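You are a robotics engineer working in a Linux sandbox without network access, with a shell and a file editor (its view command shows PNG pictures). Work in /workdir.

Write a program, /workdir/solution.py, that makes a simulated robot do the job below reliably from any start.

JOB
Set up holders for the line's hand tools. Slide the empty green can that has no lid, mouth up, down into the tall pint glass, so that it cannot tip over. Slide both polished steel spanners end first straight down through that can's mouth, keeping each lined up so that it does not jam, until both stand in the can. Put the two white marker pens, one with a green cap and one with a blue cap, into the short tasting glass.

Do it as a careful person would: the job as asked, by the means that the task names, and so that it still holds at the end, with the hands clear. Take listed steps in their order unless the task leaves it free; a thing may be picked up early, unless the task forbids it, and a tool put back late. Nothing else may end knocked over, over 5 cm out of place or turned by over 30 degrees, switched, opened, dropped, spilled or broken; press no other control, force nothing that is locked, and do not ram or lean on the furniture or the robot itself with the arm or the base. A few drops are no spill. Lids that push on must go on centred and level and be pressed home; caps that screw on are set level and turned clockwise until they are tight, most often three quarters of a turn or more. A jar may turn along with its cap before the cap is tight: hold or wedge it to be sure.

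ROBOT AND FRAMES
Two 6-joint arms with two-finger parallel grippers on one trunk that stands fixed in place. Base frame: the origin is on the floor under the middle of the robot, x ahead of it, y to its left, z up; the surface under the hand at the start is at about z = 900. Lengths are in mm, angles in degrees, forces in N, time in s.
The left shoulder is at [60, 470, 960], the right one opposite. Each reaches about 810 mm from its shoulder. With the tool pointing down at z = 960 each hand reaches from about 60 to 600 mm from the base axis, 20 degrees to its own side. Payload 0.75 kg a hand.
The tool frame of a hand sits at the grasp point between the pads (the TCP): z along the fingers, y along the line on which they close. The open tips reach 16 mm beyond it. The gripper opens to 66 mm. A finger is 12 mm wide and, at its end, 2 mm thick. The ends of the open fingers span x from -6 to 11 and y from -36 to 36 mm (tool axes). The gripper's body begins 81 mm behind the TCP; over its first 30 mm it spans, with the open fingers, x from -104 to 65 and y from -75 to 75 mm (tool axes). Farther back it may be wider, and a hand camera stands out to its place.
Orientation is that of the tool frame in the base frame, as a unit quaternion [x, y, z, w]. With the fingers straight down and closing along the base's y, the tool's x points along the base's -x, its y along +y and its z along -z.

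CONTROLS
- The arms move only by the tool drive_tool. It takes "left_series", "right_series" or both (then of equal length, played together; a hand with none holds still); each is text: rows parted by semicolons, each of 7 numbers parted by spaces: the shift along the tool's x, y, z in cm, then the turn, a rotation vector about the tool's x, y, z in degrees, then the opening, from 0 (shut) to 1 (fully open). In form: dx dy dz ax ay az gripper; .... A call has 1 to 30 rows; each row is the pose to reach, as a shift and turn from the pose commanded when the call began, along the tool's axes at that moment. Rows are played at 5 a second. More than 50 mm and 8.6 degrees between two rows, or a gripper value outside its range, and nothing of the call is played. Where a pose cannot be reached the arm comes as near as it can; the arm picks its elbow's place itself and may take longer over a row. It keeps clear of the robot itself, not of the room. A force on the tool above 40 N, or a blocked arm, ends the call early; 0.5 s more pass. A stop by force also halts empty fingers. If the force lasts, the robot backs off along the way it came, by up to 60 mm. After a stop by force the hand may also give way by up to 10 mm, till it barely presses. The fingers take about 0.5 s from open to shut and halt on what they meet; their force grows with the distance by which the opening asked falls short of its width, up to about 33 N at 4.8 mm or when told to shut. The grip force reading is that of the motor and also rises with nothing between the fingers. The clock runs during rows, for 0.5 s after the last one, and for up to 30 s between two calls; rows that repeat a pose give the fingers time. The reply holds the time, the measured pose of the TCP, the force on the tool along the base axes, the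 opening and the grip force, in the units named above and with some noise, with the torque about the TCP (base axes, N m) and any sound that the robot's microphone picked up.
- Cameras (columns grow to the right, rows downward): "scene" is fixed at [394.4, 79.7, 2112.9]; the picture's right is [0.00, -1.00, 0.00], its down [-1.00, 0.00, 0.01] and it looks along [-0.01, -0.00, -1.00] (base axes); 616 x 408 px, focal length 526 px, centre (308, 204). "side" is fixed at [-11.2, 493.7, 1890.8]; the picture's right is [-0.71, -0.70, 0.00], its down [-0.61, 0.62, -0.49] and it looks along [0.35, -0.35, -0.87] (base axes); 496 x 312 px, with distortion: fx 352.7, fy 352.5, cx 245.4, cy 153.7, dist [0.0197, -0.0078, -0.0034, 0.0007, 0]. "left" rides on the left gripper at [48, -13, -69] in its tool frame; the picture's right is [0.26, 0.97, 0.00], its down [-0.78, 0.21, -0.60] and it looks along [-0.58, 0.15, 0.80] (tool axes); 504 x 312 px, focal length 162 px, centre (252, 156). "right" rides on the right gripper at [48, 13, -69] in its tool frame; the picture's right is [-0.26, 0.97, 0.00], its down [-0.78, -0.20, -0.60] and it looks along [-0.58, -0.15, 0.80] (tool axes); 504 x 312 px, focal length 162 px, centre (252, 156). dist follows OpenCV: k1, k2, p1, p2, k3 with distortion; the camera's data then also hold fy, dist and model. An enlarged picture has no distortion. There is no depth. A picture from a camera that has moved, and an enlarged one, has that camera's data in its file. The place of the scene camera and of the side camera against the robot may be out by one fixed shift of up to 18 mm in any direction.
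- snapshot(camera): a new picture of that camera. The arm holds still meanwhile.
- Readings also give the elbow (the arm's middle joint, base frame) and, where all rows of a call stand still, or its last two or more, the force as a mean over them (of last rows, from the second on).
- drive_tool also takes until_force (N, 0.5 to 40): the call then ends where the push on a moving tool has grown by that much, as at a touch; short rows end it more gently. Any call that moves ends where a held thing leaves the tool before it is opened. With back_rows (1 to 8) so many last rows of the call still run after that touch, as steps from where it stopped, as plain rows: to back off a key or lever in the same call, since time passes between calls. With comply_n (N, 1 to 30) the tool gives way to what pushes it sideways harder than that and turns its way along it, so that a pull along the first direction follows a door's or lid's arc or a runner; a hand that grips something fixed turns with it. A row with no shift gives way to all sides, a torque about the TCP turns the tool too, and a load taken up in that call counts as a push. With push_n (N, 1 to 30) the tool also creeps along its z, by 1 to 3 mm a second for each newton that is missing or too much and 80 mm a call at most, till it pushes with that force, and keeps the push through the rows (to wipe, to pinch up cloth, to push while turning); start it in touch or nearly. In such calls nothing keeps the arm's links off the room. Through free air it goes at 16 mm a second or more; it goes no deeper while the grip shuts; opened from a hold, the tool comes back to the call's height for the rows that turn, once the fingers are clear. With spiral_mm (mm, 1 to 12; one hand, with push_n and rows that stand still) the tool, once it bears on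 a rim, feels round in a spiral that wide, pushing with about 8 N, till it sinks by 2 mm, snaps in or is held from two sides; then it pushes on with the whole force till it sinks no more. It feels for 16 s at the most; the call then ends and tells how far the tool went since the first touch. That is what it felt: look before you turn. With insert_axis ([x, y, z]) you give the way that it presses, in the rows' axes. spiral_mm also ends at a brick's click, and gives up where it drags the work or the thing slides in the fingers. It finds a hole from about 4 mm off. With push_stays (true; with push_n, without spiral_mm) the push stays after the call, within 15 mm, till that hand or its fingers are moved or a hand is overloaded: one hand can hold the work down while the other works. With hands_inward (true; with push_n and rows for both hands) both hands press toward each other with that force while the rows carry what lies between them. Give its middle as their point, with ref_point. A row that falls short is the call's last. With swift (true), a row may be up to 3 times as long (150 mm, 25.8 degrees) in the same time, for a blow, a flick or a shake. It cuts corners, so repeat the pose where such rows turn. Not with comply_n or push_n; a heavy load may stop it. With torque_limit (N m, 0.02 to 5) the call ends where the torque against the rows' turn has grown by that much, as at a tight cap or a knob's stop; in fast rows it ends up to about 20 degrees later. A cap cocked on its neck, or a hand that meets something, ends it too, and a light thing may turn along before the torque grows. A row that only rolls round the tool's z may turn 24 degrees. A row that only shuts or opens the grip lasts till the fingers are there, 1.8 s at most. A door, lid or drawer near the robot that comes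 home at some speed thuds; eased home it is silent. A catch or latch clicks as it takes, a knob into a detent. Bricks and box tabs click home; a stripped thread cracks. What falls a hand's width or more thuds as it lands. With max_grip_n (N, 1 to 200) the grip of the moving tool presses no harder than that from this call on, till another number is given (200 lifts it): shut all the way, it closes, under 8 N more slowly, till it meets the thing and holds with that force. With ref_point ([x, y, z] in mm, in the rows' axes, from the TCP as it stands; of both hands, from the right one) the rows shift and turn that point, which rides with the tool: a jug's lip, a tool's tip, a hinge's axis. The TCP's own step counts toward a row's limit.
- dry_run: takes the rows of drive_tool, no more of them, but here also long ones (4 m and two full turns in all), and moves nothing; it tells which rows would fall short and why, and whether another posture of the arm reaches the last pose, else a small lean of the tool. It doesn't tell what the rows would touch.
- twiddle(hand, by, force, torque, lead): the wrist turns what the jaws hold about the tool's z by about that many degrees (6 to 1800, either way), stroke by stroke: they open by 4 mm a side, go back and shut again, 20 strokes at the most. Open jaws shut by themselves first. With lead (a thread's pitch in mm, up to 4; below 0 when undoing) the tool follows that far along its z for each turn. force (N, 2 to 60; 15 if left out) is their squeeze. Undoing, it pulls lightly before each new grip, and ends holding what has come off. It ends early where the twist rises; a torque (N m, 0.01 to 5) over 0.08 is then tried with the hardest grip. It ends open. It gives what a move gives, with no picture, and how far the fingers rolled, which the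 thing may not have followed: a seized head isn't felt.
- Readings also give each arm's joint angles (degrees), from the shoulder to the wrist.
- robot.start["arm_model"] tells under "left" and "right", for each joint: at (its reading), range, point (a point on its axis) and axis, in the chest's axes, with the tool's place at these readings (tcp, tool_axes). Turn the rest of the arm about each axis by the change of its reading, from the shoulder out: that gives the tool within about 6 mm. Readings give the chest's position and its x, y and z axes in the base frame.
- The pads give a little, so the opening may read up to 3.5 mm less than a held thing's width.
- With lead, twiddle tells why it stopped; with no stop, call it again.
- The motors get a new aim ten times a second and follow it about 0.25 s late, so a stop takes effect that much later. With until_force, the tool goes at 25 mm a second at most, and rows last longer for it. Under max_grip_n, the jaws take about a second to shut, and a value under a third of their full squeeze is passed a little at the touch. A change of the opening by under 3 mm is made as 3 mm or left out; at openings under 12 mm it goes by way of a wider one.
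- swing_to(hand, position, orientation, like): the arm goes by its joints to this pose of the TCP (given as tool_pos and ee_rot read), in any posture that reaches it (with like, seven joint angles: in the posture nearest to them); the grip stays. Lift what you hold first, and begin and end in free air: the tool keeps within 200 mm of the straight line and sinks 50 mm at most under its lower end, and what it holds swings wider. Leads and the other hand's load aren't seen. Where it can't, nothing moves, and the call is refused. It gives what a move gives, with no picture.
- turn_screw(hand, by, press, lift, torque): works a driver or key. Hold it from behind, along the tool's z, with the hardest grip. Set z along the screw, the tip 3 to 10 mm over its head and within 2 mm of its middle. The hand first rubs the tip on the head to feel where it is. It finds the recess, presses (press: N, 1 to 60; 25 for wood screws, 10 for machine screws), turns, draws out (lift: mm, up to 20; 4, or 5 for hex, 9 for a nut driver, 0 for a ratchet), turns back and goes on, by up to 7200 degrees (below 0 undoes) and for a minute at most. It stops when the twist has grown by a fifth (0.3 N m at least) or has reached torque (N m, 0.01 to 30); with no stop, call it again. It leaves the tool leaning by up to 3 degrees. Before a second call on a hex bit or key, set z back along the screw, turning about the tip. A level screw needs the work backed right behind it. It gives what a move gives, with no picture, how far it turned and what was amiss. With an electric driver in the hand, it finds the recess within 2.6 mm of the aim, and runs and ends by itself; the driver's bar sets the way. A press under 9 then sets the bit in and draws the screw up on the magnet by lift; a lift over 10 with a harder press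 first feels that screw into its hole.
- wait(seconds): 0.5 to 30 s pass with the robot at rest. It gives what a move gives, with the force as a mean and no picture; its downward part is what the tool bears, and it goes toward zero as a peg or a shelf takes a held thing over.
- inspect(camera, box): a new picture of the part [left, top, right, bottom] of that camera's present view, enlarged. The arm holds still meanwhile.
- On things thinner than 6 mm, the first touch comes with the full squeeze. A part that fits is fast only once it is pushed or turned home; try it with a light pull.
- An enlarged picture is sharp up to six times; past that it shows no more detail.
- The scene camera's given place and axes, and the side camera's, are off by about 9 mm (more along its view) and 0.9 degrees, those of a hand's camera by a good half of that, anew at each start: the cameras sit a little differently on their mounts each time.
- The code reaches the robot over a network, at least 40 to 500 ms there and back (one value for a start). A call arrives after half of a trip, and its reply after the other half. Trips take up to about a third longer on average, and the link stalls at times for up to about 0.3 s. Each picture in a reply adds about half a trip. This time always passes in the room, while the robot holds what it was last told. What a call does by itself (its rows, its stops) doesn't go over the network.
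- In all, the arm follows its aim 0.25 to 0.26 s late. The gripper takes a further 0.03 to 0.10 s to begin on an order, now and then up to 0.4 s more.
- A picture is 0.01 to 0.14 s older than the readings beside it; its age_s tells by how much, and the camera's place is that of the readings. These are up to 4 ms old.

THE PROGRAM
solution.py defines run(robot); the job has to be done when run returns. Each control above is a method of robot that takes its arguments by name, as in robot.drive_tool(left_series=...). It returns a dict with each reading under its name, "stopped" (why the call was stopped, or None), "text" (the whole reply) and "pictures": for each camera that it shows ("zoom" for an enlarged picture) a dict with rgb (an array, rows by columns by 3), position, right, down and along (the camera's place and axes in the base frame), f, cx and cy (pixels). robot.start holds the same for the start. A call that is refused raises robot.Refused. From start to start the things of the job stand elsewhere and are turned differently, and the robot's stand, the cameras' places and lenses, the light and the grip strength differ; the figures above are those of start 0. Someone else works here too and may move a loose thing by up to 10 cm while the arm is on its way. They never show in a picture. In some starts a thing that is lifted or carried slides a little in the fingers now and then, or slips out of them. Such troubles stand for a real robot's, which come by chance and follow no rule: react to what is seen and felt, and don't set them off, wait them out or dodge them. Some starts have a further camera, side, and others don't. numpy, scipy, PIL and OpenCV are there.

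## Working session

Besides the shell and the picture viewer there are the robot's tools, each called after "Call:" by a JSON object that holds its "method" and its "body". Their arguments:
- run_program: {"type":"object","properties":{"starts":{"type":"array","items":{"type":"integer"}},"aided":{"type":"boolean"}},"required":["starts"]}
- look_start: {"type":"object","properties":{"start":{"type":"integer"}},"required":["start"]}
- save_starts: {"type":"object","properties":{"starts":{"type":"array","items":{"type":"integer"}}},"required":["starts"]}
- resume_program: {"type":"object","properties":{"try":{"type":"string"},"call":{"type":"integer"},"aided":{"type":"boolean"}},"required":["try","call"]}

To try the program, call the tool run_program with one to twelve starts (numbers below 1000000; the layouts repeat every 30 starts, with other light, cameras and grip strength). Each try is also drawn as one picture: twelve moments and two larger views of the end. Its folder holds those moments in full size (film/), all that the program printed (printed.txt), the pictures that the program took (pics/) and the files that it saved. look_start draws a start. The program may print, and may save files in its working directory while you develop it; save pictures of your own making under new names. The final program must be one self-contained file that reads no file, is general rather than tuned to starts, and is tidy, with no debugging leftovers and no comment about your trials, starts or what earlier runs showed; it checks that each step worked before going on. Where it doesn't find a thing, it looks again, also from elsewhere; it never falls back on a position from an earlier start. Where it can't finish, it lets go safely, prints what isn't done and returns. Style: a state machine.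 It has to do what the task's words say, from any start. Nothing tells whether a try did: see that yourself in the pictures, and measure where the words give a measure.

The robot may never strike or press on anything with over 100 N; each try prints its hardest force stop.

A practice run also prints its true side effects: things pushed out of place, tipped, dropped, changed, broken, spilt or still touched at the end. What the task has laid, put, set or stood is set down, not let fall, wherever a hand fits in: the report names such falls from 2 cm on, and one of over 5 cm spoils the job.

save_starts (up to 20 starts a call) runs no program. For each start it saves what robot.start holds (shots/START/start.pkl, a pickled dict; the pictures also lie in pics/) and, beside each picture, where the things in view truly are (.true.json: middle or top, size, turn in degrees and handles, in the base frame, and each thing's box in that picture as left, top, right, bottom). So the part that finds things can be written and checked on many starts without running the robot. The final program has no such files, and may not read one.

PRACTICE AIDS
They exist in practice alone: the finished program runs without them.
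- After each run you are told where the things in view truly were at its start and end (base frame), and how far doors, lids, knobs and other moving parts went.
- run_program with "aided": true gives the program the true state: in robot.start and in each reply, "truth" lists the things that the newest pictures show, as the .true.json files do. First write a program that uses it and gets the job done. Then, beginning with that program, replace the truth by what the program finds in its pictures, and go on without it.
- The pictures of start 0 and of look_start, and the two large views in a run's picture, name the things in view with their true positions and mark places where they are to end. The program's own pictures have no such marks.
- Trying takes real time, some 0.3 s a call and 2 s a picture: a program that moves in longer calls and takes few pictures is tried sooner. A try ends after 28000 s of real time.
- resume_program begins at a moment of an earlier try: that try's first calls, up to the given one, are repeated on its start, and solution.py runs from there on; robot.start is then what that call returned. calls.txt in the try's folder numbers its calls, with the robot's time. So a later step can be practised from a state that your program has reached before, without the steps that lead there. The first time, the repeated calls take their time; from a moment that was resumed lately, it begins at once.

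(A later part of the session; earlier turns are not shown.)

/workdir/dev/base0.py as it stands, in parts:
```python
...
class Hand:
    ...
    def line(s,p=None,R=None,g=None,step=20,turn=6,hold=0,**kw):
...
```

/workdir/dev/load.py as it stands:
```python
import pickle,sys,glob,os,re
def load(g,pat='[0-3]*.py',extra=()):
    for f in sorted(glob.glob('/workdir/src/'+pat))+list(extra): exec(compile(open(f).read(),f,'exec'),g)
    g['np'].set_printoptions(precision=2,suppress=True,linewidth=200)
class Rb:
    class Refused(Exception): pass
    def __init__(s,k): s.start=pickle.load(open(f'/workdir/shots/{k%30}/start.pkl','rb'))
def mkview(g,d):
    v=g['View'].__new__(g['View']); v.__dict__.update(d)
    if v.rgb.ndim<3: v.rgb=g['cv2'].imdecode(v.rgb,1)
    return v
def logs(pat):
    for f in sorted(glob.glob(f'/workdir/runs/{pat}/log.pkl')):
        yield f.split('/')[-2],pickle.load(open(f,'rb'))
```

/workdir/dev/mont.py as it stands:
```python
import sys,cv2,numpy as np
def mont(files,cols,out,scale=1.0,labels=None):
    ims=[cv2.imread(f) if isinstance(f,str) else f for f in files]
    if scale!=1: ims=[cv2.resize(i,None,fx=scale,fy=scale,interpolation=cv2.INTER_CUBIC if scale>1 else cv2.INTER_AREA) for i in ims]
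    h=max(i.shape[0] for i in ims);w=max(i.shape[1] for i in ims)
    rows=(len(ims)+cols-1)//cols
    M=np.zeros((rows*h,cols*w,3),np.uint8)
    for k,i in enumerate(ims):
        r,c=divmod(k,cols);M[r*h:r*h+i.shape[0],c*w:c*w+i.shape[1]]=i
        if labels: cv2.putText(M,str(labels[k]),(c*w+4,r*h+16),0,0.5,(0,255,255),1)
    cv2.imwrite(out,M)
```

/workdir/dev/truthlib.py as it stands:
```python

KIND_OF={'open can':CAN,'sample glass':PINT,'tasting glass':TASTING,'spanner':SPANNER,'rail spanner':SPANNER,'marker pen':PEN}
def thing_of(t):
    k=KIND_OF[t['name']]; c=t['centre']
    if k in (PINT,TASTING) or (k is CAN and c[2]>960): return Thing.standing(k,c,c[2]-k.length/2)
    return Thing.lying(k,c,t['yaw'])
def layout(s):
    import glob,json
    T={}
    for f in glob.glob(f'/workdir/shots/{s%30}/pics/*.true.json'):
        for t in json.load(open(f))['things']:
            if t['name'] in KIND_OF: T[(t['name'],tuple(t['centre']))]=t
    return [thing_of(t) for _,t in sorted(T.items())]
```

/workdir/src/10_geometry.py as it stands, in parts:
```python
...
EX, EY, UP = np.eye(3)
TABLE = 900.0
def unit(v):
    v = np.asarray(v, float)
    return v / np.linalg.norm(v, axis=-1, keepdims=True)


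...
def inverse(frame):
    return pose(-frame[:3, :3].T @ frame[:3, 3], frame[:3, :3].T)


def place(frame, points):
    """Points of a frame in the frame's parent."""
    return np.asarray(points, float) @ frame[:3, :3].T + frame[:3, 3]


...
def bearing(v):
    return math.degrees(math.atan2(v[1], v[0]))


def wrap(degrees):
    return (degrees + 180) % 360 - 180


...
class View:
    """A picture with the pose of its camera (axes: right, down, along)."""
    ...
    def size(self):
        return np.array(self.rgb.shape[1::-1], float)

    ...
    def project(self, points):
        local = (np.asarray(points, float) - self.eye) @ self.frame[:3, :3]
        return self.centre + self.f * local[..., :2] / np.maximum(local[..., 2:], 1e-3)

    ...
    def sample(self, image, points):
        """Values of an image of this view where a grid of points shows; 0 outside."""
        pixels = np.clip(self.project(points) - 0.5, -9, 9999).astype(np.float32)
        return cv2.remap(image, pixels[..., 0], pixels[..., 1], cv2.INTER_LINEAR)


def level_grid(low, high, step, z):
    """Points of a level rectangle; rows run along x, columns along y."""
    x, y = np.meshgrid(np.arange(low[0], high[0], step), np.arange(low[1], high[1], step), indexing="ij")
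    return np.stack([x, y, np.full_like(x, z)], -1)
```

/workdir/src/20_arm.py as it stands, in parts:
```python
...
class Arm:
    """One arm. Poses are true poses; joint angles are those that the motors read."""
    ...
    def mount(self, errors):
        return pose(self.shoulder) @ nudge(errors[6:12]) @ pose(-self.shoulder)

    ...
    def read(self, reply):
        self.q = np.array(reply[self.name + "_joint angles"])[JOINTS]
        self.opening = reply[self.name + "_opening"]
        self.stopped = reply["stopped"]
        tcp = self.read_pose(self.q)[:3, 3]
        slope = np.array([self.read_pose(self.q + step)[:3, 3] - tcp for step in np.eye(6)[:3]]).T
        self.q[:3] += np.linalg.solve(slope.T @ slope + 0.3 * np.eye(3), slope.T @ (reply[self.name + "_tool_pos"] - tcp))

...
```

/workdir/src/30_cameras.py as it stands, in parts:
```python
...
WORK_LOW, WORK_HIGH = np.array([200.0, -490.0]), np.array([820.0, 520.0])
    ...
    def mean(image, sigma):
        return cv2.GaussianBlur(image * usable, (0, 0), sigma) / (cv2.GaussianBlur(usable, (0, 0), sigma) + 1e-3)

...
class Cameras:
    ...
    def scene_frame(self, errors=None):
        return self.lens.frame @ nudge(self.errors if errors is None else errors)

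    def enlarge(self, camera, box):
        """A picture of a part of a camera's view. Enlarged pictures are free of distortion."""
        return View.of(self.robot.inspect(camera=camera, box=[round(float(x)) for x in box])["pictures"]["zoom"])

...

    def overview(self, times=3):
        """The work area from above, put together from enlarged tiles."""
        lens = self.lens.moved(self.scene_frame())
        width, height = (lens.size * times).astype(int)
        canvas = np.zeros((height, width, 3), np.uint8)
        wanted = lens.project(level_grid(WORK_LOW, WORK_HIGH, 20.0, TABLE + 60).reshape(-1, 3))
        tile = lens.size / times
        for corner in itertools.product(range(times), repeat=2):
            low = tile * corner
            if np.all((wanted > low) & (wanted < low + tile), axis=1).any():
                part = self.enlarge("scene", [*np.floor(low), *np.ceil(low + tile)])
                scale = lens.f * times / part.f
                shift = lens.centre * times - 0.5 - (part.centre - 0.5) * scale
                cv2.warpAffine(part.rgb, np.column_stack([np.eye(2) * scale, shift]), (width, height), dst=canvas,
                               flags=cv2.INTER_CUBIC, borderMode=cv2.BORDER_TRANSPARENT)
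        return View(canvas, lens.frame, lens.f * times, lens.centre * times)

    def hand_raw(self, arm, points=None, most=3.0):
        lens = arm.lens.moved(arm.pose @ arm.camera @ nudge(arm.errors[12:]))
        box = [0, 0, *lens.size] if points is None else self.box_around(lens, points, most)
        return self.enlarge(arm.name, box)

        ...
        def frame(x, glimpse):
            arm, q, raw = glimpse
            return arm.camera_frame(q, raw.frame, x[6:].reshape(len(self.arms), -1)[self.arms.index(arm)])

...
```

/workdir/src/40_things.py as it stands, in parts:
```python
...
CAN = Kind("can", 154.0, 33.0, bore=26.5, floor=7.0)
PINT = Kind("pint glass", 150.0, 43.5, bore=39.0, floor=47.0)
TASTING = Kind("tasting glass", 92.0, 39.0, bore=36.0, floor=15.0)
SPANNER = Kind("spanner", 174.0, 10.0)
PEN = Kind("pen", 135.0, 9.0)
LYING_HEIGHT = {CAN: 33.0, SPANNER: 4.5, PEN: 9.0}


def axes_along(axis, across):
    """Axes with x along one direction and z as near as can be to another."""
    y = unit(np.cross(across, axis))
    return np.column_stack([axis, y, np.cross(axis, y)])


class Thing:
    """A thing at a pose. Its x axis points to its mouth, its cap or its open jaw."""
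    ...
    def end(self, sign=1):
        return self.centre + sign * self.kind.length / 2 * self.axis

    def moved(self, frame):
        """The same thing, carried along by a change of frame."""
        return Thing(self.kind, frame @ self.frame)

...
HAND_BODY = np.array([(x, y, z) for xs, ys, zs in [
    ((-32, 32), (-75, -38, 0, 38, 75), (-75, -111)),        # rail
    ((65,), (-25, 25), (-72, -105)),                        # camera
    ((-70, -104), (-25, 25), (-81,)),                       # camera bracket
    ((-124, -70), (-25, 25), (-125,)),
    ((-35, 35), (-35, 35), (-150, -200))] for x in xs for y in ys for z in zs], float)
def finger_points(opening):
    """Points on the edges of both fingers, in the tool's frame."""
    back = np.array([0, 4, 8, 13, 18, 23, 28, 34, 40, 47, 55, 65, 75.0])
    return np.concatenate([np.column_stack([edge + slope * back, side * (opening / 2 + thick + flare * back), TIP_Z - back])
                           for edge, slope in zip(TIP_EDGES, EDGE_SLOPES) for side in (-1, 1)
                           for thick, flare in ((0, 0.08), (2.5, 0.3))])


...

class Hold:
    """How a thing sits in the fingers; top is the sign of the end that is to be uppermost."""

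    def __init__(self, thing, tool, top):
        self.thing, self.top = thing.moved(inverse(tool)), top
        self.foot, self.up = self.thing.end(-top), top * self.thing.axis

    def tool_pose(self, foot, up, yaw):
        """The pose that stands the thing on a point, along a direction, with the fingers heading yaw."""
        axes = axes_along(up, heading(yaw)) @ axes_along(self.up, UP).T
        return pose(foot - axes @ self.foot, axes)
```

View /workdir/view/a.png

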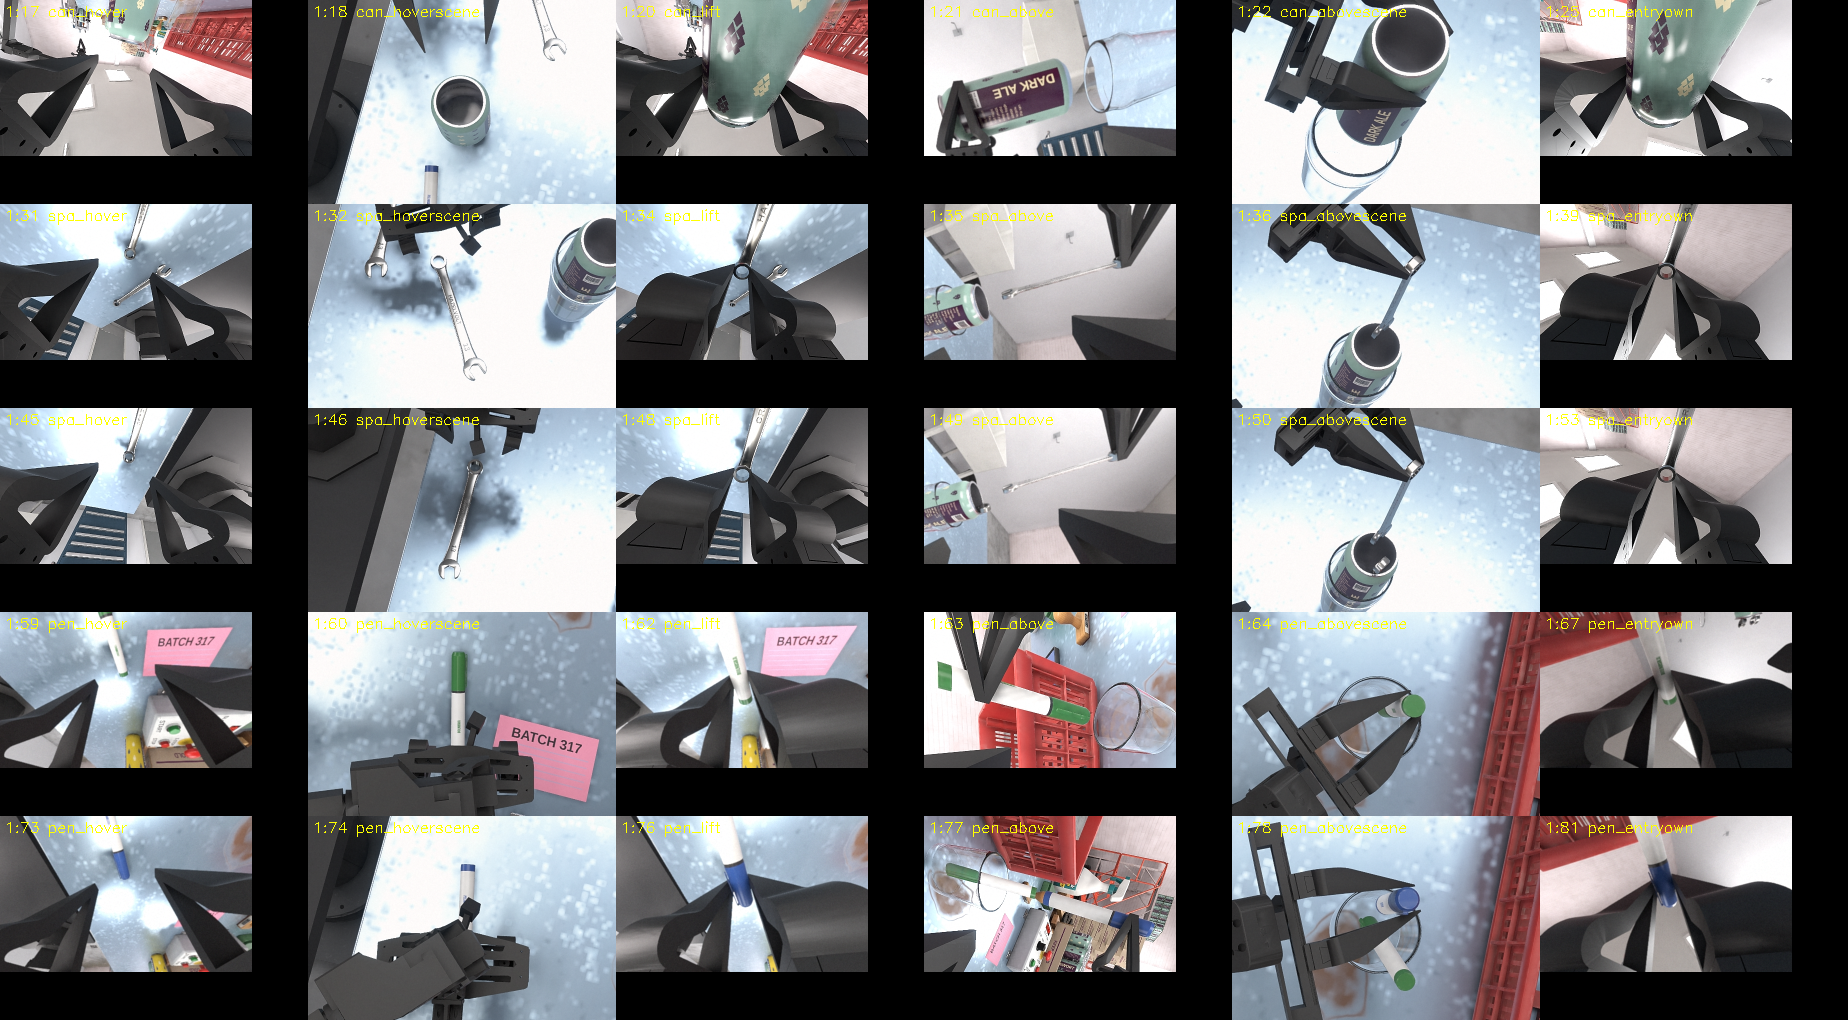

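```bash
cd /workdir && cat > /tmp/t.py <<'E'
import sys; sys.path.insert(0,'/workdir/dev')
from load import *
load(globals(),pat='[0-46]*.py',extra=['/workdir/dev/truthlib.py'])
from mont import mont
ims=[]
for n,d in logs('019_start[138]'):
    for s in d['shots']:
        if s['label'] in('spa_entry',) :
            v=mkview(globals(),s['view']); F=s['tool']@s['hold']
            e=place(inverse(F),v.eye); side=unit(np.cross(EX,e))
            u,w=np.meshgrid(np.arange(-110,110,.25),np.arange(-18,18,.25))
            im=v.sample(v.rgb,place(F,u[...,None]*EX+w[...,None]*side)); print(n,e,v.f)
            ims.append(im)
mont([i[...,::-1] for i in ims],2,'/workdir/view/a.png')
E
python /tmp/t.py
```

```text
019_start1 [-28.69 266.64  80.55] 346.0
019_start1 [-24.44 265.43  77.22] 312.0
019_start3 [  39.69 -306.68   79.46] 420.9
019_start3 [-29.17 261.18  90.83] 305.8
019_start8 [-33.85 262.95  81.33] 309.3
019_start8 [-31.43 257.51 101.59] 302.4
```

View /workdir/view/a.png

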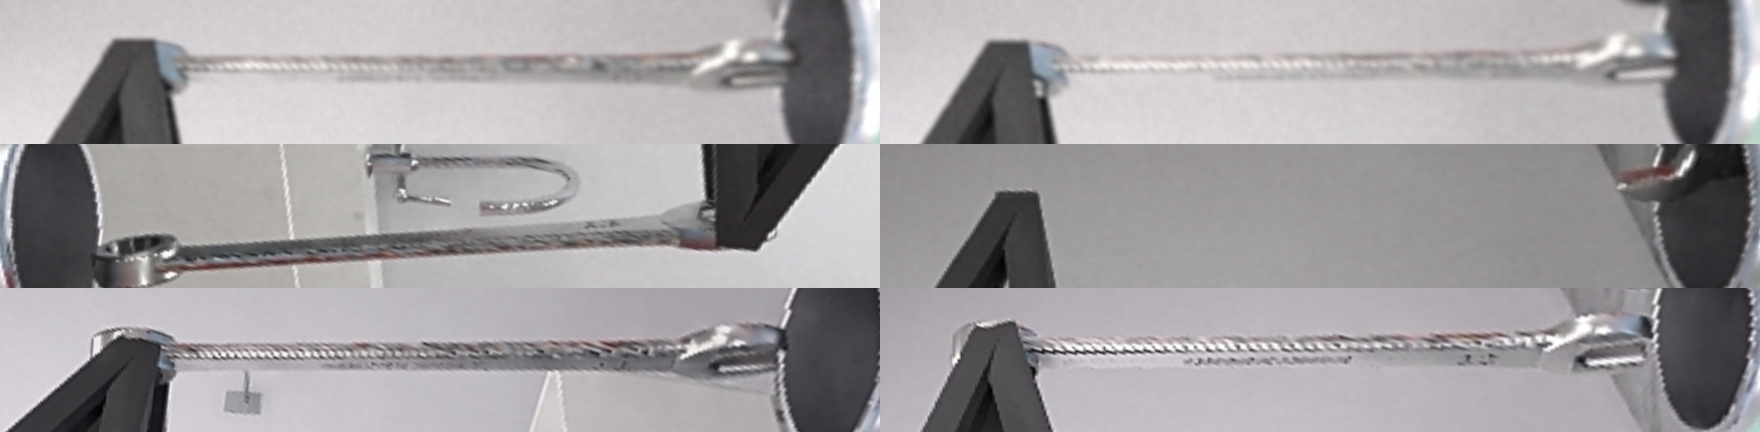

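```bash
cd /workdir && cat > /tmp/t.py <<'E'
import sys; sys.path.insert(0,'/workdir/dev')
from load import *
load(globals(),pat='[0-46]*.py',extra=['/workdir/dev/truthlib.py'])
from mont import mont
ims=[]
for n,d in logs('019_start[138]'):
    s=d['shots'][0]; v=mkview(globals(),s['view'])
    for t in s['truth0']:
        if KIND_OF.get(t['name']) in (CAN,PINT,TASTING):
            th=thing_of(t); top=th.end()
            ims.append(v.sample(v.rgb,level_grid(top-70,top+70,0.5,top[2])))
    for s in d['shots']:
        if s['label'] in ('can_above','pen_above') and not s['inside']:
            v=mkview(globals(),s['view']); k=PINT if s['label'][0]=='c' else TASTING; th=Thing(k,s['holder'])
            side=unit(np.cross(UP,v.eye-th.centre)); u,w=np.meshgrid(np.arange(-80,80,.57),np.arange(-80,80,.57)[::-1])
            ims.append(v.sample(v.rgb,th.end()-50*UP+u[...,None]*side+w[...,None]*UP))
mont([i[...,::-1] for i in ims],5,'/workdir/view/a.png')
E
python /tmp/t.py
```

```text
(no output)
```

View /workdir/view/a.png

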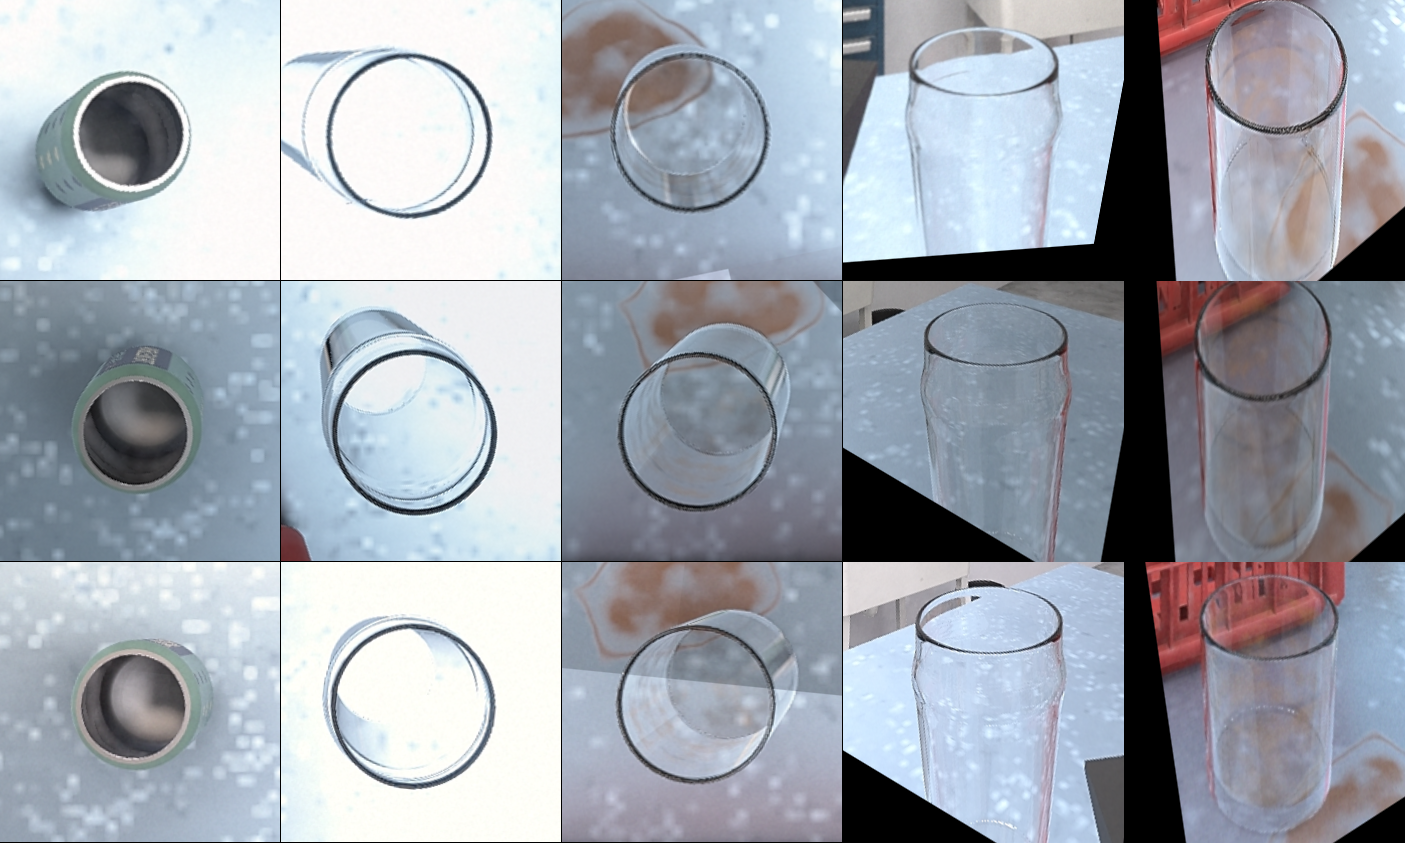

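```bash
cd /workdir && cat > src/50_vision.py <<'E'
# ------------------------------------------------------------------ vision

# Round things as (place along the axis, radius): what makes their silhouette, and the rings drawn on them.
PROFILES = {CAN: [(-77, 26), (-69, 33), (59, 33), (77, 29.3)], PEN: [(-67.5, 8.5), (23, 9), (66, 8.7), (67.5, 7.5)]}
RINGS = {CAN: [(77, 29.3), (77, 26.7)], PEN: [(-58, 8.6), (21, 8.8)],
         PINT: [(75, 42.0), (75, 39.5)], TASTING: [(46, 39.8), (46, 37.4)]}


def circle(x, radius, count=36):
    angles = np.linspace(0, 2 * math.pi, count + 1)
    return np.column_stack([np.full(count + 1, x), radius * np.cos(angles), radius * np.sin(angles)])


def pieces(line, length=5.0):
    """A line through points, cut into short pieces (pairs of points)."""
    cuts = [np.linspace(a, b, math.ceil(np.linalg.norm(b - a) / length) + 1) for a, b in zip(line, line[1:])]
    return np.concatenate([np.stack([cut[:-1], cut[1:]], 1) for cut in cuts])


def spanner_pieces():
    """The spanner's edge, with the steel to its left; z is half its thickness there."""
    half = [(-81.7, -9.1, 4.5), (-76.5, -10.5, 4.5), (-71.3, -9.1, 4.5), (-68, -7, 2), (-55, -6, 2), (0, -6, 2),
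            (20, -6.5, 2), (43, -7.5, 2), (58, -9.3, 2), (65, -12.5, 3), (73.5, -15, 3), (81, -13, 3)]
    half = np.array([(-87, 0, 4.5), (-85.6, -5.3, 4.5)] + half)
    hole = circle(4.5, 7.0, 10)[::-1, [1, 2, 0]] - [76.5, 0, 0]
    return np.concatenate([pieces(half), pieces(half[::-1] * [1, -1, 1]), pieces(hole)])


SPANNER_PIECES = spanner_pieces()


def outline(thing, eye):
    """Pieces of the edges that a thing shows to an eye, in the thing's own frame."""
    kind, eye = thing.kind, place(inverse(thing.frame), eye)
    if kind is SPANNER:
        along, sight = SPANNER_PIECES[:, 1] - SPANNER_PIECES[:, 0], eye - SPANNER_PIECES[:, 0]
        averted = np.sign(np.cross(along, sight)[:, 2]) * np.sign(eye[2])
        return SPANNER_PIECES * np.where([False, False, True], averted[:, None, None], 1)
    found = []
    if kind in PROFILES:
        points = np.vstack([circle(*ring) for ring in PROFILES[kind]])
        local = (points - eye) @ axes_along(unit(-eye), [0.6, 0.48, 0.64])
        hull = cv2.convexHull(np.float32(local[:, 1:] / np.maximum(local[:, :1], 1) * 1000), returnPoints=False).ravel()
        found.append(pieces(points[np.append(hull, hull[0])], 6.0))
    for x, radius in RINGS[kind]:
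        ring = pieces(circle(x, radius, 12 if kind is PEN else 36), 10.0)
        seen_whole = kind not in PROFILES or (kind is CAN and eye[0] > x)
        found.append(ring if seen_whole else ring[ring.mean(1)[:, 1:] @ eye[1:] > radius ** 2])
    return np.concatenate(found)


def edge_field(rgb):
    """For each pixel a vector at twice the angle of the edge there, about 1 long where that edge stands out."""
    image = cv2.GaussianBlur(rgb.astype(np.float32), (0, 0), 1.0)
    gx, gy = (cv2.Sobel(image, -1, *order, scale=0.125) for order in ((1, 0), (0, 1)))
    xx, yy, xy = (cv2.transform(product, np.ones((1, 3), np.float32)) for product in (gx * gx, gy * gy, gx * gy))
    usual = 1.2 * cv2.GaussianBlur(np.sqrt(xx + yy), (0, 0), 6.0) + 1.5
    return np.dstack([yy - xx, -2 * xy]) / (xx + yy + usual ** 2)[..., None]


def edge_vectors(along):
    """What edge_field gives for a clear edge that runs along each of these directions."""
    u, v = unit(along + 1e-9).T
    return np.column_stack([u * u - v * v, 2 * u * v])


class Look:
    """A view made ready for fitting. Screens are point clouds whose hulls hide what lies behind them."""

    def __init__(self, view, screens=(), behind=None):
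        self.view, self.clear = view, np.ones(view.rgb.shape[:2], np.uint8)
        for points in screens:
            depth = (points - view.eye) @ view.frame[:3, 2]
            if (depth > 10).sum() > 2 and (behind is None or depth.min() < (behind - view.eye) @ view.frame[:3, 2] + 25):
                corners = np.clip(view.project(points[depth > 10]), -9999, 9999).astype(np.int32)
                cv2.fillConvexPoly(self.clear, cv2.convexHull(corners), 0)
        self.clear = cv2.erode(self.clear, np.ones((5, 5), np.uint8), borderValue=0).astype(np.float32)
        self.fields = {0: edge_field(view.rgb) * self.clear[..., None]}

    def field(self, level):
        """The edge field, blurred the more the higher the level."""
        if level not in self.fields:
            self.fields[level] = cv2.GaussianBlur(self.field(level - 1), (0, 0), 1.6 ** (level - 1))
        return self.fields[level]

    def scores(self, thing, frames, blur, edges=None):
        """How many mm of a thing's outline meet edges, for poses near its own, and how many mm are in sight."""
        edges = outline(thing, self.view.eye) if edges is None else edges
        ends = place(thing.frame, edges)
        along = np.diff(self.view.project(ends), axis=1)[:, 0]
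        scale = np.maximum((ends[:, 0] - self.view.eye) @ self.view.frame[:3, 2], 1) / self.view.f
        lengths = np.linalg.norm(along, axis=1) * scale * (scale * self.view.f > 20)
        level = int(np.clip(math.log(blur / np.median(scale), 1.6) + 1, 0, 7))
        points = (frames[:, :3, :3] @ edges.mean(1).T + frames[:, :3, 3:]).transpose(0, 2, 1)
        met = self.view.sample(self.field(level), points).reshape(len(frames), -1) @ (edge_vectors(along) * lengths[:, None]).ravel()
        return met * 1.25 ** level, self.view.sample(self.clear, ends[None, :, 0])[0] @ lengths

    def match(self, thing):
        """The share of a thing's outline in sight that meets edges, and the mm in sight."""
        met, in_sight = self.scores(thing, thing.frame[None], 0.01)
        return met[0] / max(in_sight, 40), in_sight


def fit(thing, looks, spread, pivot=None, rounds=9):
    """The pose near a thing's own that best explains the looks.

    spread tells how far it may shift along, and turn about, the axes of the pivot (its own, if left out)."""
    pivot = thing.frame if pivot is None else pivot
    spread, chance = np.asarray(spread, float), np.random.default_rng(0)

    def frames(x):
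        moves = np.tile(np.eye(4), (len(x), 1, 1))
        moves[:, :3, 3] = x[:, :3] * spread[:3]
        moves[:, :3, :3] = Rotation.from_rotvec(x[:, 3:] * spread[3:], degrees=True).as_matrix()
        return pivot @ moves @ (inverse(pivot) @ thing.frame)

    reach = max(spread[:3].max(), spread[3:].max() * thing.kind.length / 100)
    x = np.vstack([np.zeros(6), chance.normal(size=(1500, 6)) * chance.uniform(0.3, 1.2, (1500, 1))]) * (spread > 0)
    best = thing
    for step in np.geomspace(0.3, 0.2 / reach, rounds):
        poses = frames(x)
        score = sum(look.scores(best, poses, max(0.6 * step * reach, 0.6))[0] for look in looks) - 1.5 * (x ** 2).sum(1)
        order = np.argsort(-score)[:40]
        best, x = Thing(thing.kind, poses[order[0]]), x[order]
        a, b, c = chance.integers(0, 40, (3, 500))
        steps = 0.5 * (x[b] - x[c]) * (chance.random((500, 1)) < 0.5) + step * chance.normal(size=(500, 6)) * chance.random((500, 1))
        x = np.vstack([x, x[np.minimum(a, b)] + steps * (spread > 0)])
    return best

E
cat > dev/draw.py <<'E'
def draw(view,things,col=(255,0,255),im=None):
    im=view.rgb.copy() if im is None else im
    for t in things:
        for a,b in view.project(place(t.frame,outline(t,view.eye))):
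            m=(a+b)/2-0.5
            if np.abs(m).max()<5000: cv2.circle(im,tuple(int(x) for x in np.round(m*8)),7,col,-1,cv2.LINE_AA,3)
    return im
def crop(view,im,things,pad=12,size=None):
    p=np.vstack([view.project(place(t.frame,outline(t,view.eye))).reshape(-1,2) for t in things])
    lo=np.clip(p.min(0)-pad,0,view.size-2).astype(int); hi=np.clip(p.max(0)+pad,lo+2,view.size).astype(int)
    im=im[lo[1]:hi[1],lo[0]:hi[0]]
    if size: s=min(size[0]/im.shape[1],size[1]/im.shape[0]); im=cv2.resize(im,None,fx=s,fy=s,interpolation=cv2.INTER_AREA if s<1 else cv2.INTER_CUBIC)
    return im
def show(ims,cols,labels=None,scale=1.0):
    from mont import mont
    mont([np.ascontiguousarray(i[...,::-1]) for i in ims],cols,'/workdir/view/a.png',scale,labels)
E
cat > /tmp/t.py <<'E'
import sys,time; sys.path.insert(0,'/workdir/dev')
from load import *
load(globals(),pat='[0-6]*.py',extra=['/workdir/dev/truthlib.py','/workdir/dev/draw.py'])
ims=[];lab=[]
for n,d in logs('019_start[138]'):
    s=d['shots'][0]; v=mkview(globals(),s['view']); t0=time.time(); L=Look(v); L.field(4); print('look',time.time()-t0)
    for t in s['truth0']:
        if t['name'] in KIND_OF:
            th=thing_of(t); t0=time.time()
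            f=fit(th,[L],[0,8,8,0,0,0] if th.upright else [8,8,0,0,0,4])
            print(th.kind.name,f.centre-th.centre,round(wrap(bearing(f.axis)-bearing(th.axis)),1),np.round(L.match(f),2),round(time.time()-t0,2))
            ims.append(crop(v,draw(v,[f]),[f],size=(260,260))); lab.append('%.2f'%L.match(f)[0])
show(ims,7,lab)
E
python /tmp/t.py
```

```text
look 0.2617619037628174
can [-3.44 -4.55  0.  ] 0.0 [  0.64 593.54] 0.05
pint glass [-2.23 -6.35  0.  ] 0.0 [  0.74 501.47] 0.03
spanner [-1.29 -7.8   0.  ] -0.7 [  0.6  384.72] 0.02
spanner [-2.96 -7.38  0.  ] 1.0 [  0.42 377.23] 0.02
pen [-5.99 -6.64  0.  ] -0.0 [  0.67 350.14] 0.03
tasting glass [-4.   -6.21  0.  ] 0.0 [  0.73 487.51] 0.03
pen [-2.54 -4.05  0.  ] -0.3 [  0.69 339.84] 0.03
look 0.21868634223937988
can [ 5.96 -2.69  0.  ] 0.0 [  0.49 585.94] 0.05
pint glass [ 5.36 -3.42  0.  ] 0.0 [  0.63 510.14] 0.03
spanner [ 3.31 -4.54  0.  ] 0.2 [  0.57 393.37] 0.02
spanner [ 8.17 -2.45  0.  ] -0.9 [  0.65 397.88] 0.02
pen [ 4.26 -1.38  0.  ] 0.1 [  0.64 342.62] 0.03
tasting glass [ 4.93 -2.31  0.  ] 0.0 [  0.76 479.06] 0.03
pen [ 5.61 -3.18  0.  ] -0.3 [  0.54 338.07] 0.03
look 0.13786959648132324
can [ 1.9  -3.52  0.  ] 0.0 [  0.49 578.4 ] 0.05
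pint glass [ 2.22 -4.95  0.  ] 0.0 [  0.56 515.81] 0.03
spanner [ 0.65 -4.06  0.  ] -0.9 [  0.61 395.51] 0.02
spanner [ 0.05 -1.97  0.  ] 0.3 [  0.55 397.88] 0.02
pen [ 1.89 -1.43  0.  ] -0.4 [  0.65 336.68] 0.03
tasting glass [ 0.89 -3.04  0.  ] 0.0 [  0.76 480.81] 0.03
pen [ 0.2  -4.97  0.  ] 0.3 [  0.64 338.21] 0.03
```

View /workdir/view/a.png

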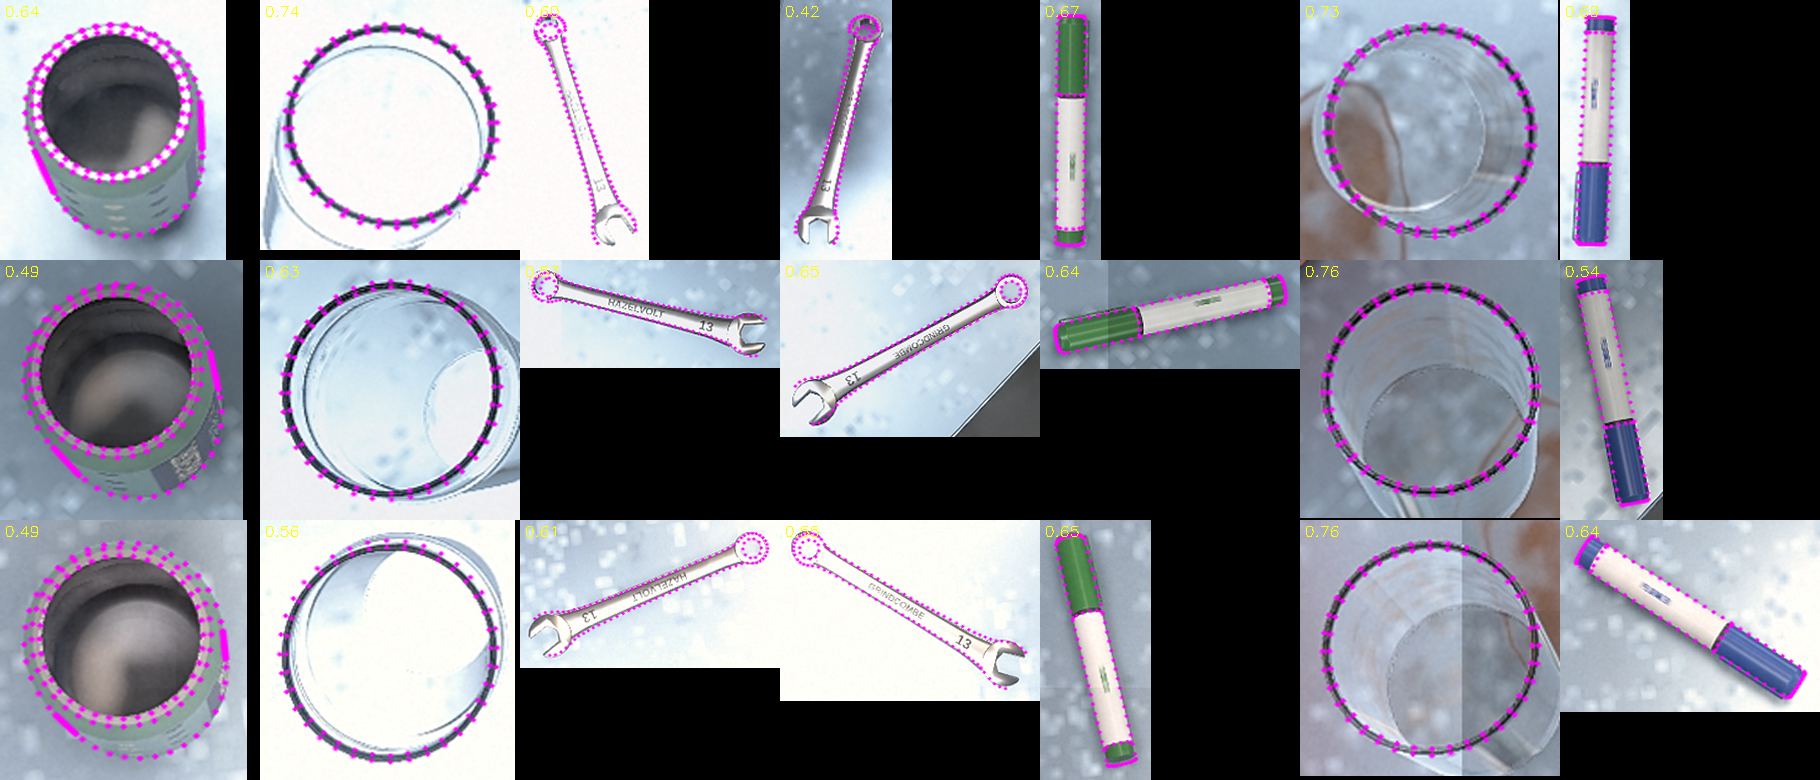

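```bash
cd /workdir && cat > /tmp/t.py <<'E'
import sys,time; sys.path.insert(0,'/workdir/dev')
from load import *
load(globals(),pat='[0-6]*.py',extra=['/workdir/dev/truthlib.py','/workdir/dev/draw.py'])
ims=[]
u,w=np.meshgrid(np.arange(-95,95,.125),np.arange(-20,20,.125)[::-1])
for n,d in logs('019_start[138]'):
    for s in d['shots']:
        if s['label']!='spa_hoverscene': continue
        v=mkview(globals(),s['view']); L=Look(v)
        f=fit(Thing(SPANNER,s['thing']),[L],[8,8,0,0,0,4]); print(L.match(f),place(inverse(f.frame),v.eye))
        if L.match(f)[0]<0.35: continue
        im=v.sample(v.rgb,place(f.frame,np.dstack([u,w,0*u+2])))
        for p in SPANNER_PIECES[:,0]: cv2.circle(im,(int((p[0]+95)*8),int((20-p[1])*8)),2,(255,0,255),-1)
        ims.append(im)
show(ims[:4],1,scale=0.9)
E
python /tmp/t.py
```

```text
(np.float64(0.5348618573598337), np.float64(384.787265087761)) [ 288.4  -146.05 1133.9 ]
(np.float64(0.4697112044019685), np.float64(377.23894384732006)) [ 437.05  133.86 1133.9 ]
(np.float64(0.47939537083740197), np.float64(393.2899758859783)) [ 172.17   30.06 1120.87]
(np.float64(0.42106455656557407), np.float64(397.87046859400465)) [-146.77  -91.13 1120.87]
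(np.float64(0.5821632821386903), np.float64(395.53336848303604)) [  -7.37  -10.   1145.99]
(np.float64(0.1560957725030335), np.float64(397.89865914379925)) [-164.57   45.96 1145.99]
```

View /workdir/view/a.png

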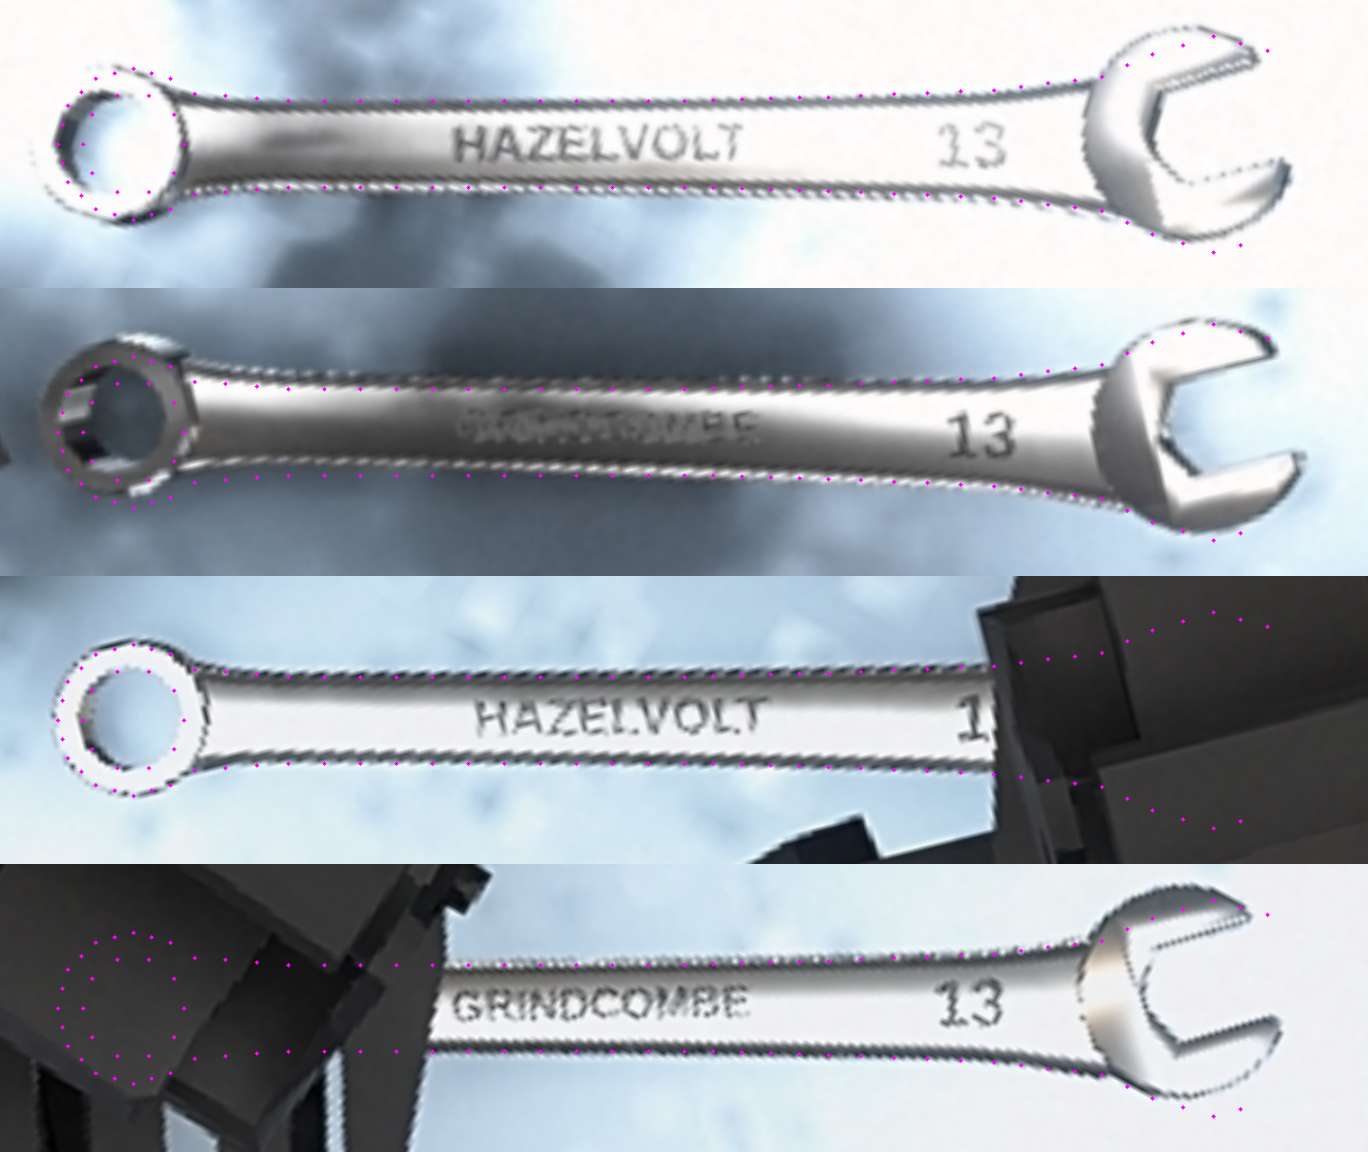

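```bash
cd /workdir && python - <<'E'
p='src/50_vision.py'; s=open(p).read()
a=s.index("def spanner_pieces"); b=s.index("SPANNER_PIECES = ")
s=s[:a]+'''def spanner_pieces():
    """The spanner's edges, with the steel to their left; z is half its thickness there."""
    def round_about(centre, radius, half_thickness, count):
        return circle(half_thickness, radius, count)[:, [1, 2, 0]] + [*centre, 0]

    handle = np.array([(-68.5, -7.5, 2), (-63, -6.5, 2), (-55, -6, 2), (0, -6, 2), (20, -6.4, 2), (43, -7.2, 2), (60, -9.2, 2)])
    jaw = np.array([(82.5, 12, 3), (69, 7.2, 3), (67.6, 0, 3), (73, -5.5, 3), (86.5, -2.4, 3)])[::-1]
    lines = [handle, handle[::-1] * [1, -1, 1], jaw, round_about(OPEN_HEAD, 14.7, 3, 24)[3:24],
             round_about(RING_HEAD, 10.6, 4.5, 16), round_about(RING_HEAD, 7.0, 4.5, 10)[::-1]]
    return np.concatenate([pieces(line) for line in lines])


'''+s[b:]
open(p,'w').write(s)
p='src/40_things.py'; s=open(p).read()
s=s.replace("PEN: 9.0}\n","PEN: 9.0}\nRING_HEAD, OPEN_HEAD = (-76.5, 0.0), (73.3, 1.6)    # middles of a spanner's heads\n")
s=s.replace('''class Hold:''','''def arm_screens(arm):
    """Point clouds whose hulls cover the arm as it stands."""
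    elbow, wrist, _ = arm.links(arm.q + arm.errors[:6])
    cube = np.array(list(itertools.product((-1, 1), repeat=3)))
    fingers = finger_points(arm.opening + 2)
    hand = [fingers[fingers[:, 1] * side > 0] for side in (-1, 1)] + [HAND_BODY[:20], HAND_BODY[20:24], HAND_BODY[24:]]
    links = [np.vstack([a + 35 * cube, b + 35 * cube]) for a, b in ((wrist, elbow), (elbow, arm.shoulder))]
    return [place(arm.pose, part) for part in hand] + [place(arm.mount(arm.errors), link) for link in links]


class Hold:''')
open(p,'w').write(s)
p='src/30_cameras.py'; s=open(p).read()
a=s.index("    def overview"); b=s.index("    def hand_raw")
s=s[:a]+'''    def overview(self, times=3):
        """The work area from above, blended from enlarged tiles that overlap a little."""
        lens = self.lens.moved(self.scene_frame())
        size = tuple(int(x) for x in lens.size * times)
        total = np.zeros((*size[::-1], 4), np.float32)
        wanted = np.clip(lens.project(level_grid(WORK_LOW, WORK_HIGH, 20.0, TABLE + 60).reshape(-1, 3)), 0, lens.size)
        tile, low, high = lens.size / 2.8, wanted.min(0), wanted.max(0)
        counts = np.ceil((high - low - 12) / (tile - 12)).astype(int)
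        for corner in itertools.product(*map(np.linspace, low, high - tile, counts)):
            if np.all((wanted > corner) & (wanted < corner + tile), axis=1).any():
                part = self.enlarge("scene", [*corner, *(corner + tile)])
                ramps = [np.minimum(np.arange(n) + 0.1, np.arange(n)[::-1] + 0.1).clip(0, 40) for n in part.rgb.shape[:2]]
                weighted = np.float32(np.dstack([part.rgb, np.ones(part.rgb.shape[:2])]) * np.outer(*ramps)[..., None])
                scale = lens.f * times / part.f
                shift = lens.centre * times - 0.5 - (part.centre - 0.5) * scale
                total += cv2.warpAffine(weighted, np.column_stack([np.eye(2) * scale, shift]), size, flags=cv2.INTER_CUBIC)
        canvas = np.uint8(np.clip(total[..., :3] / np.maximum(total[..., 3:], 1e-3), 0, 255))
        return View(canvas, lens.frame, lens.f * times, lens.centre * times)

'''+s[b:]
open(p,'w').write(s)
E
cat >> dev/draw.py <<'E'
def arms_at(n,d,s):
    r=Rb(int(n.split('start')[1])); arms=[Arm(r,'left'),Arm(r,'right')]
    for a,e,q in zip(arms,d['err'][1:],s['qs']):
        a.errors=e; a.q=q; a.opening=s['opening'] if a.name==s['arm'] else 66
    return arms
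def tint(look,im):
    im=im.copy(); m=look.clear<.5; im[m]=(im[m]*0.6+np.array([0,100,100])).astype(np.uint8); return im
KINDS={k.name:k for k in (CAN,PINT,TASTING,SPANNER,PEN)}
E
cat > /tmp/t.py <<'E'
import sys,time; sys.path.insert(0,'/workdir/dev')
from load import *
load(globals(),pat='[0-6]*.py',extra=['/workdir/dev/truthlib.py','/workdir/dev/draw.py'])
ims=[];lab=[]
for n,d in logs('019_start[138]'):
    ov=Look(mkview(globals(),d['shots'][0]['view']))
    for i,s in enumerate(d['shots']):
        if not s['label'].endswith('_hover'): continue
        th=Thing(KINDS[s['kind']],s['thing']); arms=arms_at(n,d,s); sc=sum((arm_screens(a) for a in arms),[])
        a=[a for a in arms if a.name==s['arm']][0]
        f0=fit(th,[ov],[0,8,8,0,0,0] if th.upright else [8,8,0,0,0,4])
        own=Look(mkview(globals(),s['view']),arm_screens(a)[:2]); scene=Look(mkview(globals(),d['shots'][i+1]['view']),sc,th.centre)
        sp=[0,6,6,0,0,0] if th.upright else [6,6,0,0,0,2]
        f1=fit(f0,[own],sp); f2=fit(f0,[scene],sp)
        tip=place(inverse(f0.frame),s['grasp'][:3,3])
        print(n[-1],th.kind.name,'own-ov',place(inverse(f0.frame)@f1.frame,tip)-tip,round(wrap(bearing(f1.axis)-bearing(f0.axis)),1),np.round(own.match(f1),2),'scene-ov',place(inverse(f0.frame)@f2.frame,tip)-tip,np.round(scene.match(f2),2))
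        if n[-1]!='3': ims+= [tint(own,draw(own.view,[f1])),tint(scene,draw(scene.view,[f2]))]
show(ims,5,scale=0.6)
E
python /tmp/t.py
```

```text
1 can own-ov [0.   3.19 2.81] 0.0 [  0.34 267.41] scene-ov [0.   0.09 0.04] [  0.65 593.52]
1 spanner own-ov [-1.84  0.46  0.  ] -1.2 [  0.45 262.77] scene-ov [-0.41 -0.76 -0.  ] [  0.52 440.9 ]
1 spanner own-ov [-1.71  3.62  0.  ] -1.4 [  0.49 251.63] scene-ov [-0.47  0.29  0.  ] [  0.44 448.76]
1 pen own-ov [0.3 0.2 0. ] 0.1 [  0.58 258.11] scene-ov [-1.   -0.05  0.  ] [  0.69 225.75]
1 pen own-ov [-2.13 -0.88  0.  ] -0.0 [  0.43 223.96] scene-ov [-0.75  1.8   0.  ] [  0.47 164.91]
3 can own-ov [0.   0.91 0.85] 0.0 [  0.34 292.57] scene-ov [ 0.    0.   -0.02] [  0.49 585.94]
3 spanner own-ov [2.73 1.02 0.  ] 0.2 [  0.43 297.47] scene-ov [0.06 1.99 0.  ] [  0.57 314.64]
3 spanner own-ov [-0.2   1.26 -0.  ] -0.1 [  0.43 270.2 ] scene-ov [ 0.39  0.23 -0.  ] [  0.64 231.22]
3 pen own-ov [-0.81  0.13 -0.  ] -0.0 [  0.69 238.04] scene-ov [-0.04 -0.07 -0.  ] [  0.66 301.11]
3 pen own-ov [-0.25  0.29 -0.  ] 0.4 [  0.64 256.24] scene-ov [-0.09 -0.04 -0.  ] [  0.63 215.65]
8 can own-ov [0.   1.64 2.98] 0.0 [  0.46 226.81] scene-ov [ 0.   0.1 -0. ] [  0.48 578.42]
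8 spanner own-ov [-2.03 -1.37  0.  ] 0.3 [  0.4  302.85] scene-ov [ 0.21 -0.4   0.  ] [  0.56 462.99]
8 spanner own-ov [-4.91  0.96 -0.  ] 0.6 [  0.39 232.96] scene-ov [-0.  0. -0.] [0. 0.]
8 pen own-ov [ 2.15 -0.29 -0.  ] -0.1 [  0.54 263.44] scene-ov [-0.24 -0.5  -0.  ] [  0.64 294.63]
8 pen own-ov [ 0.04  0.12 -0.  ] -0.3 [  0.69 206.26] scene-ov [ 0.57 -0.05 -0.  ] [  0.62 212.69]
```

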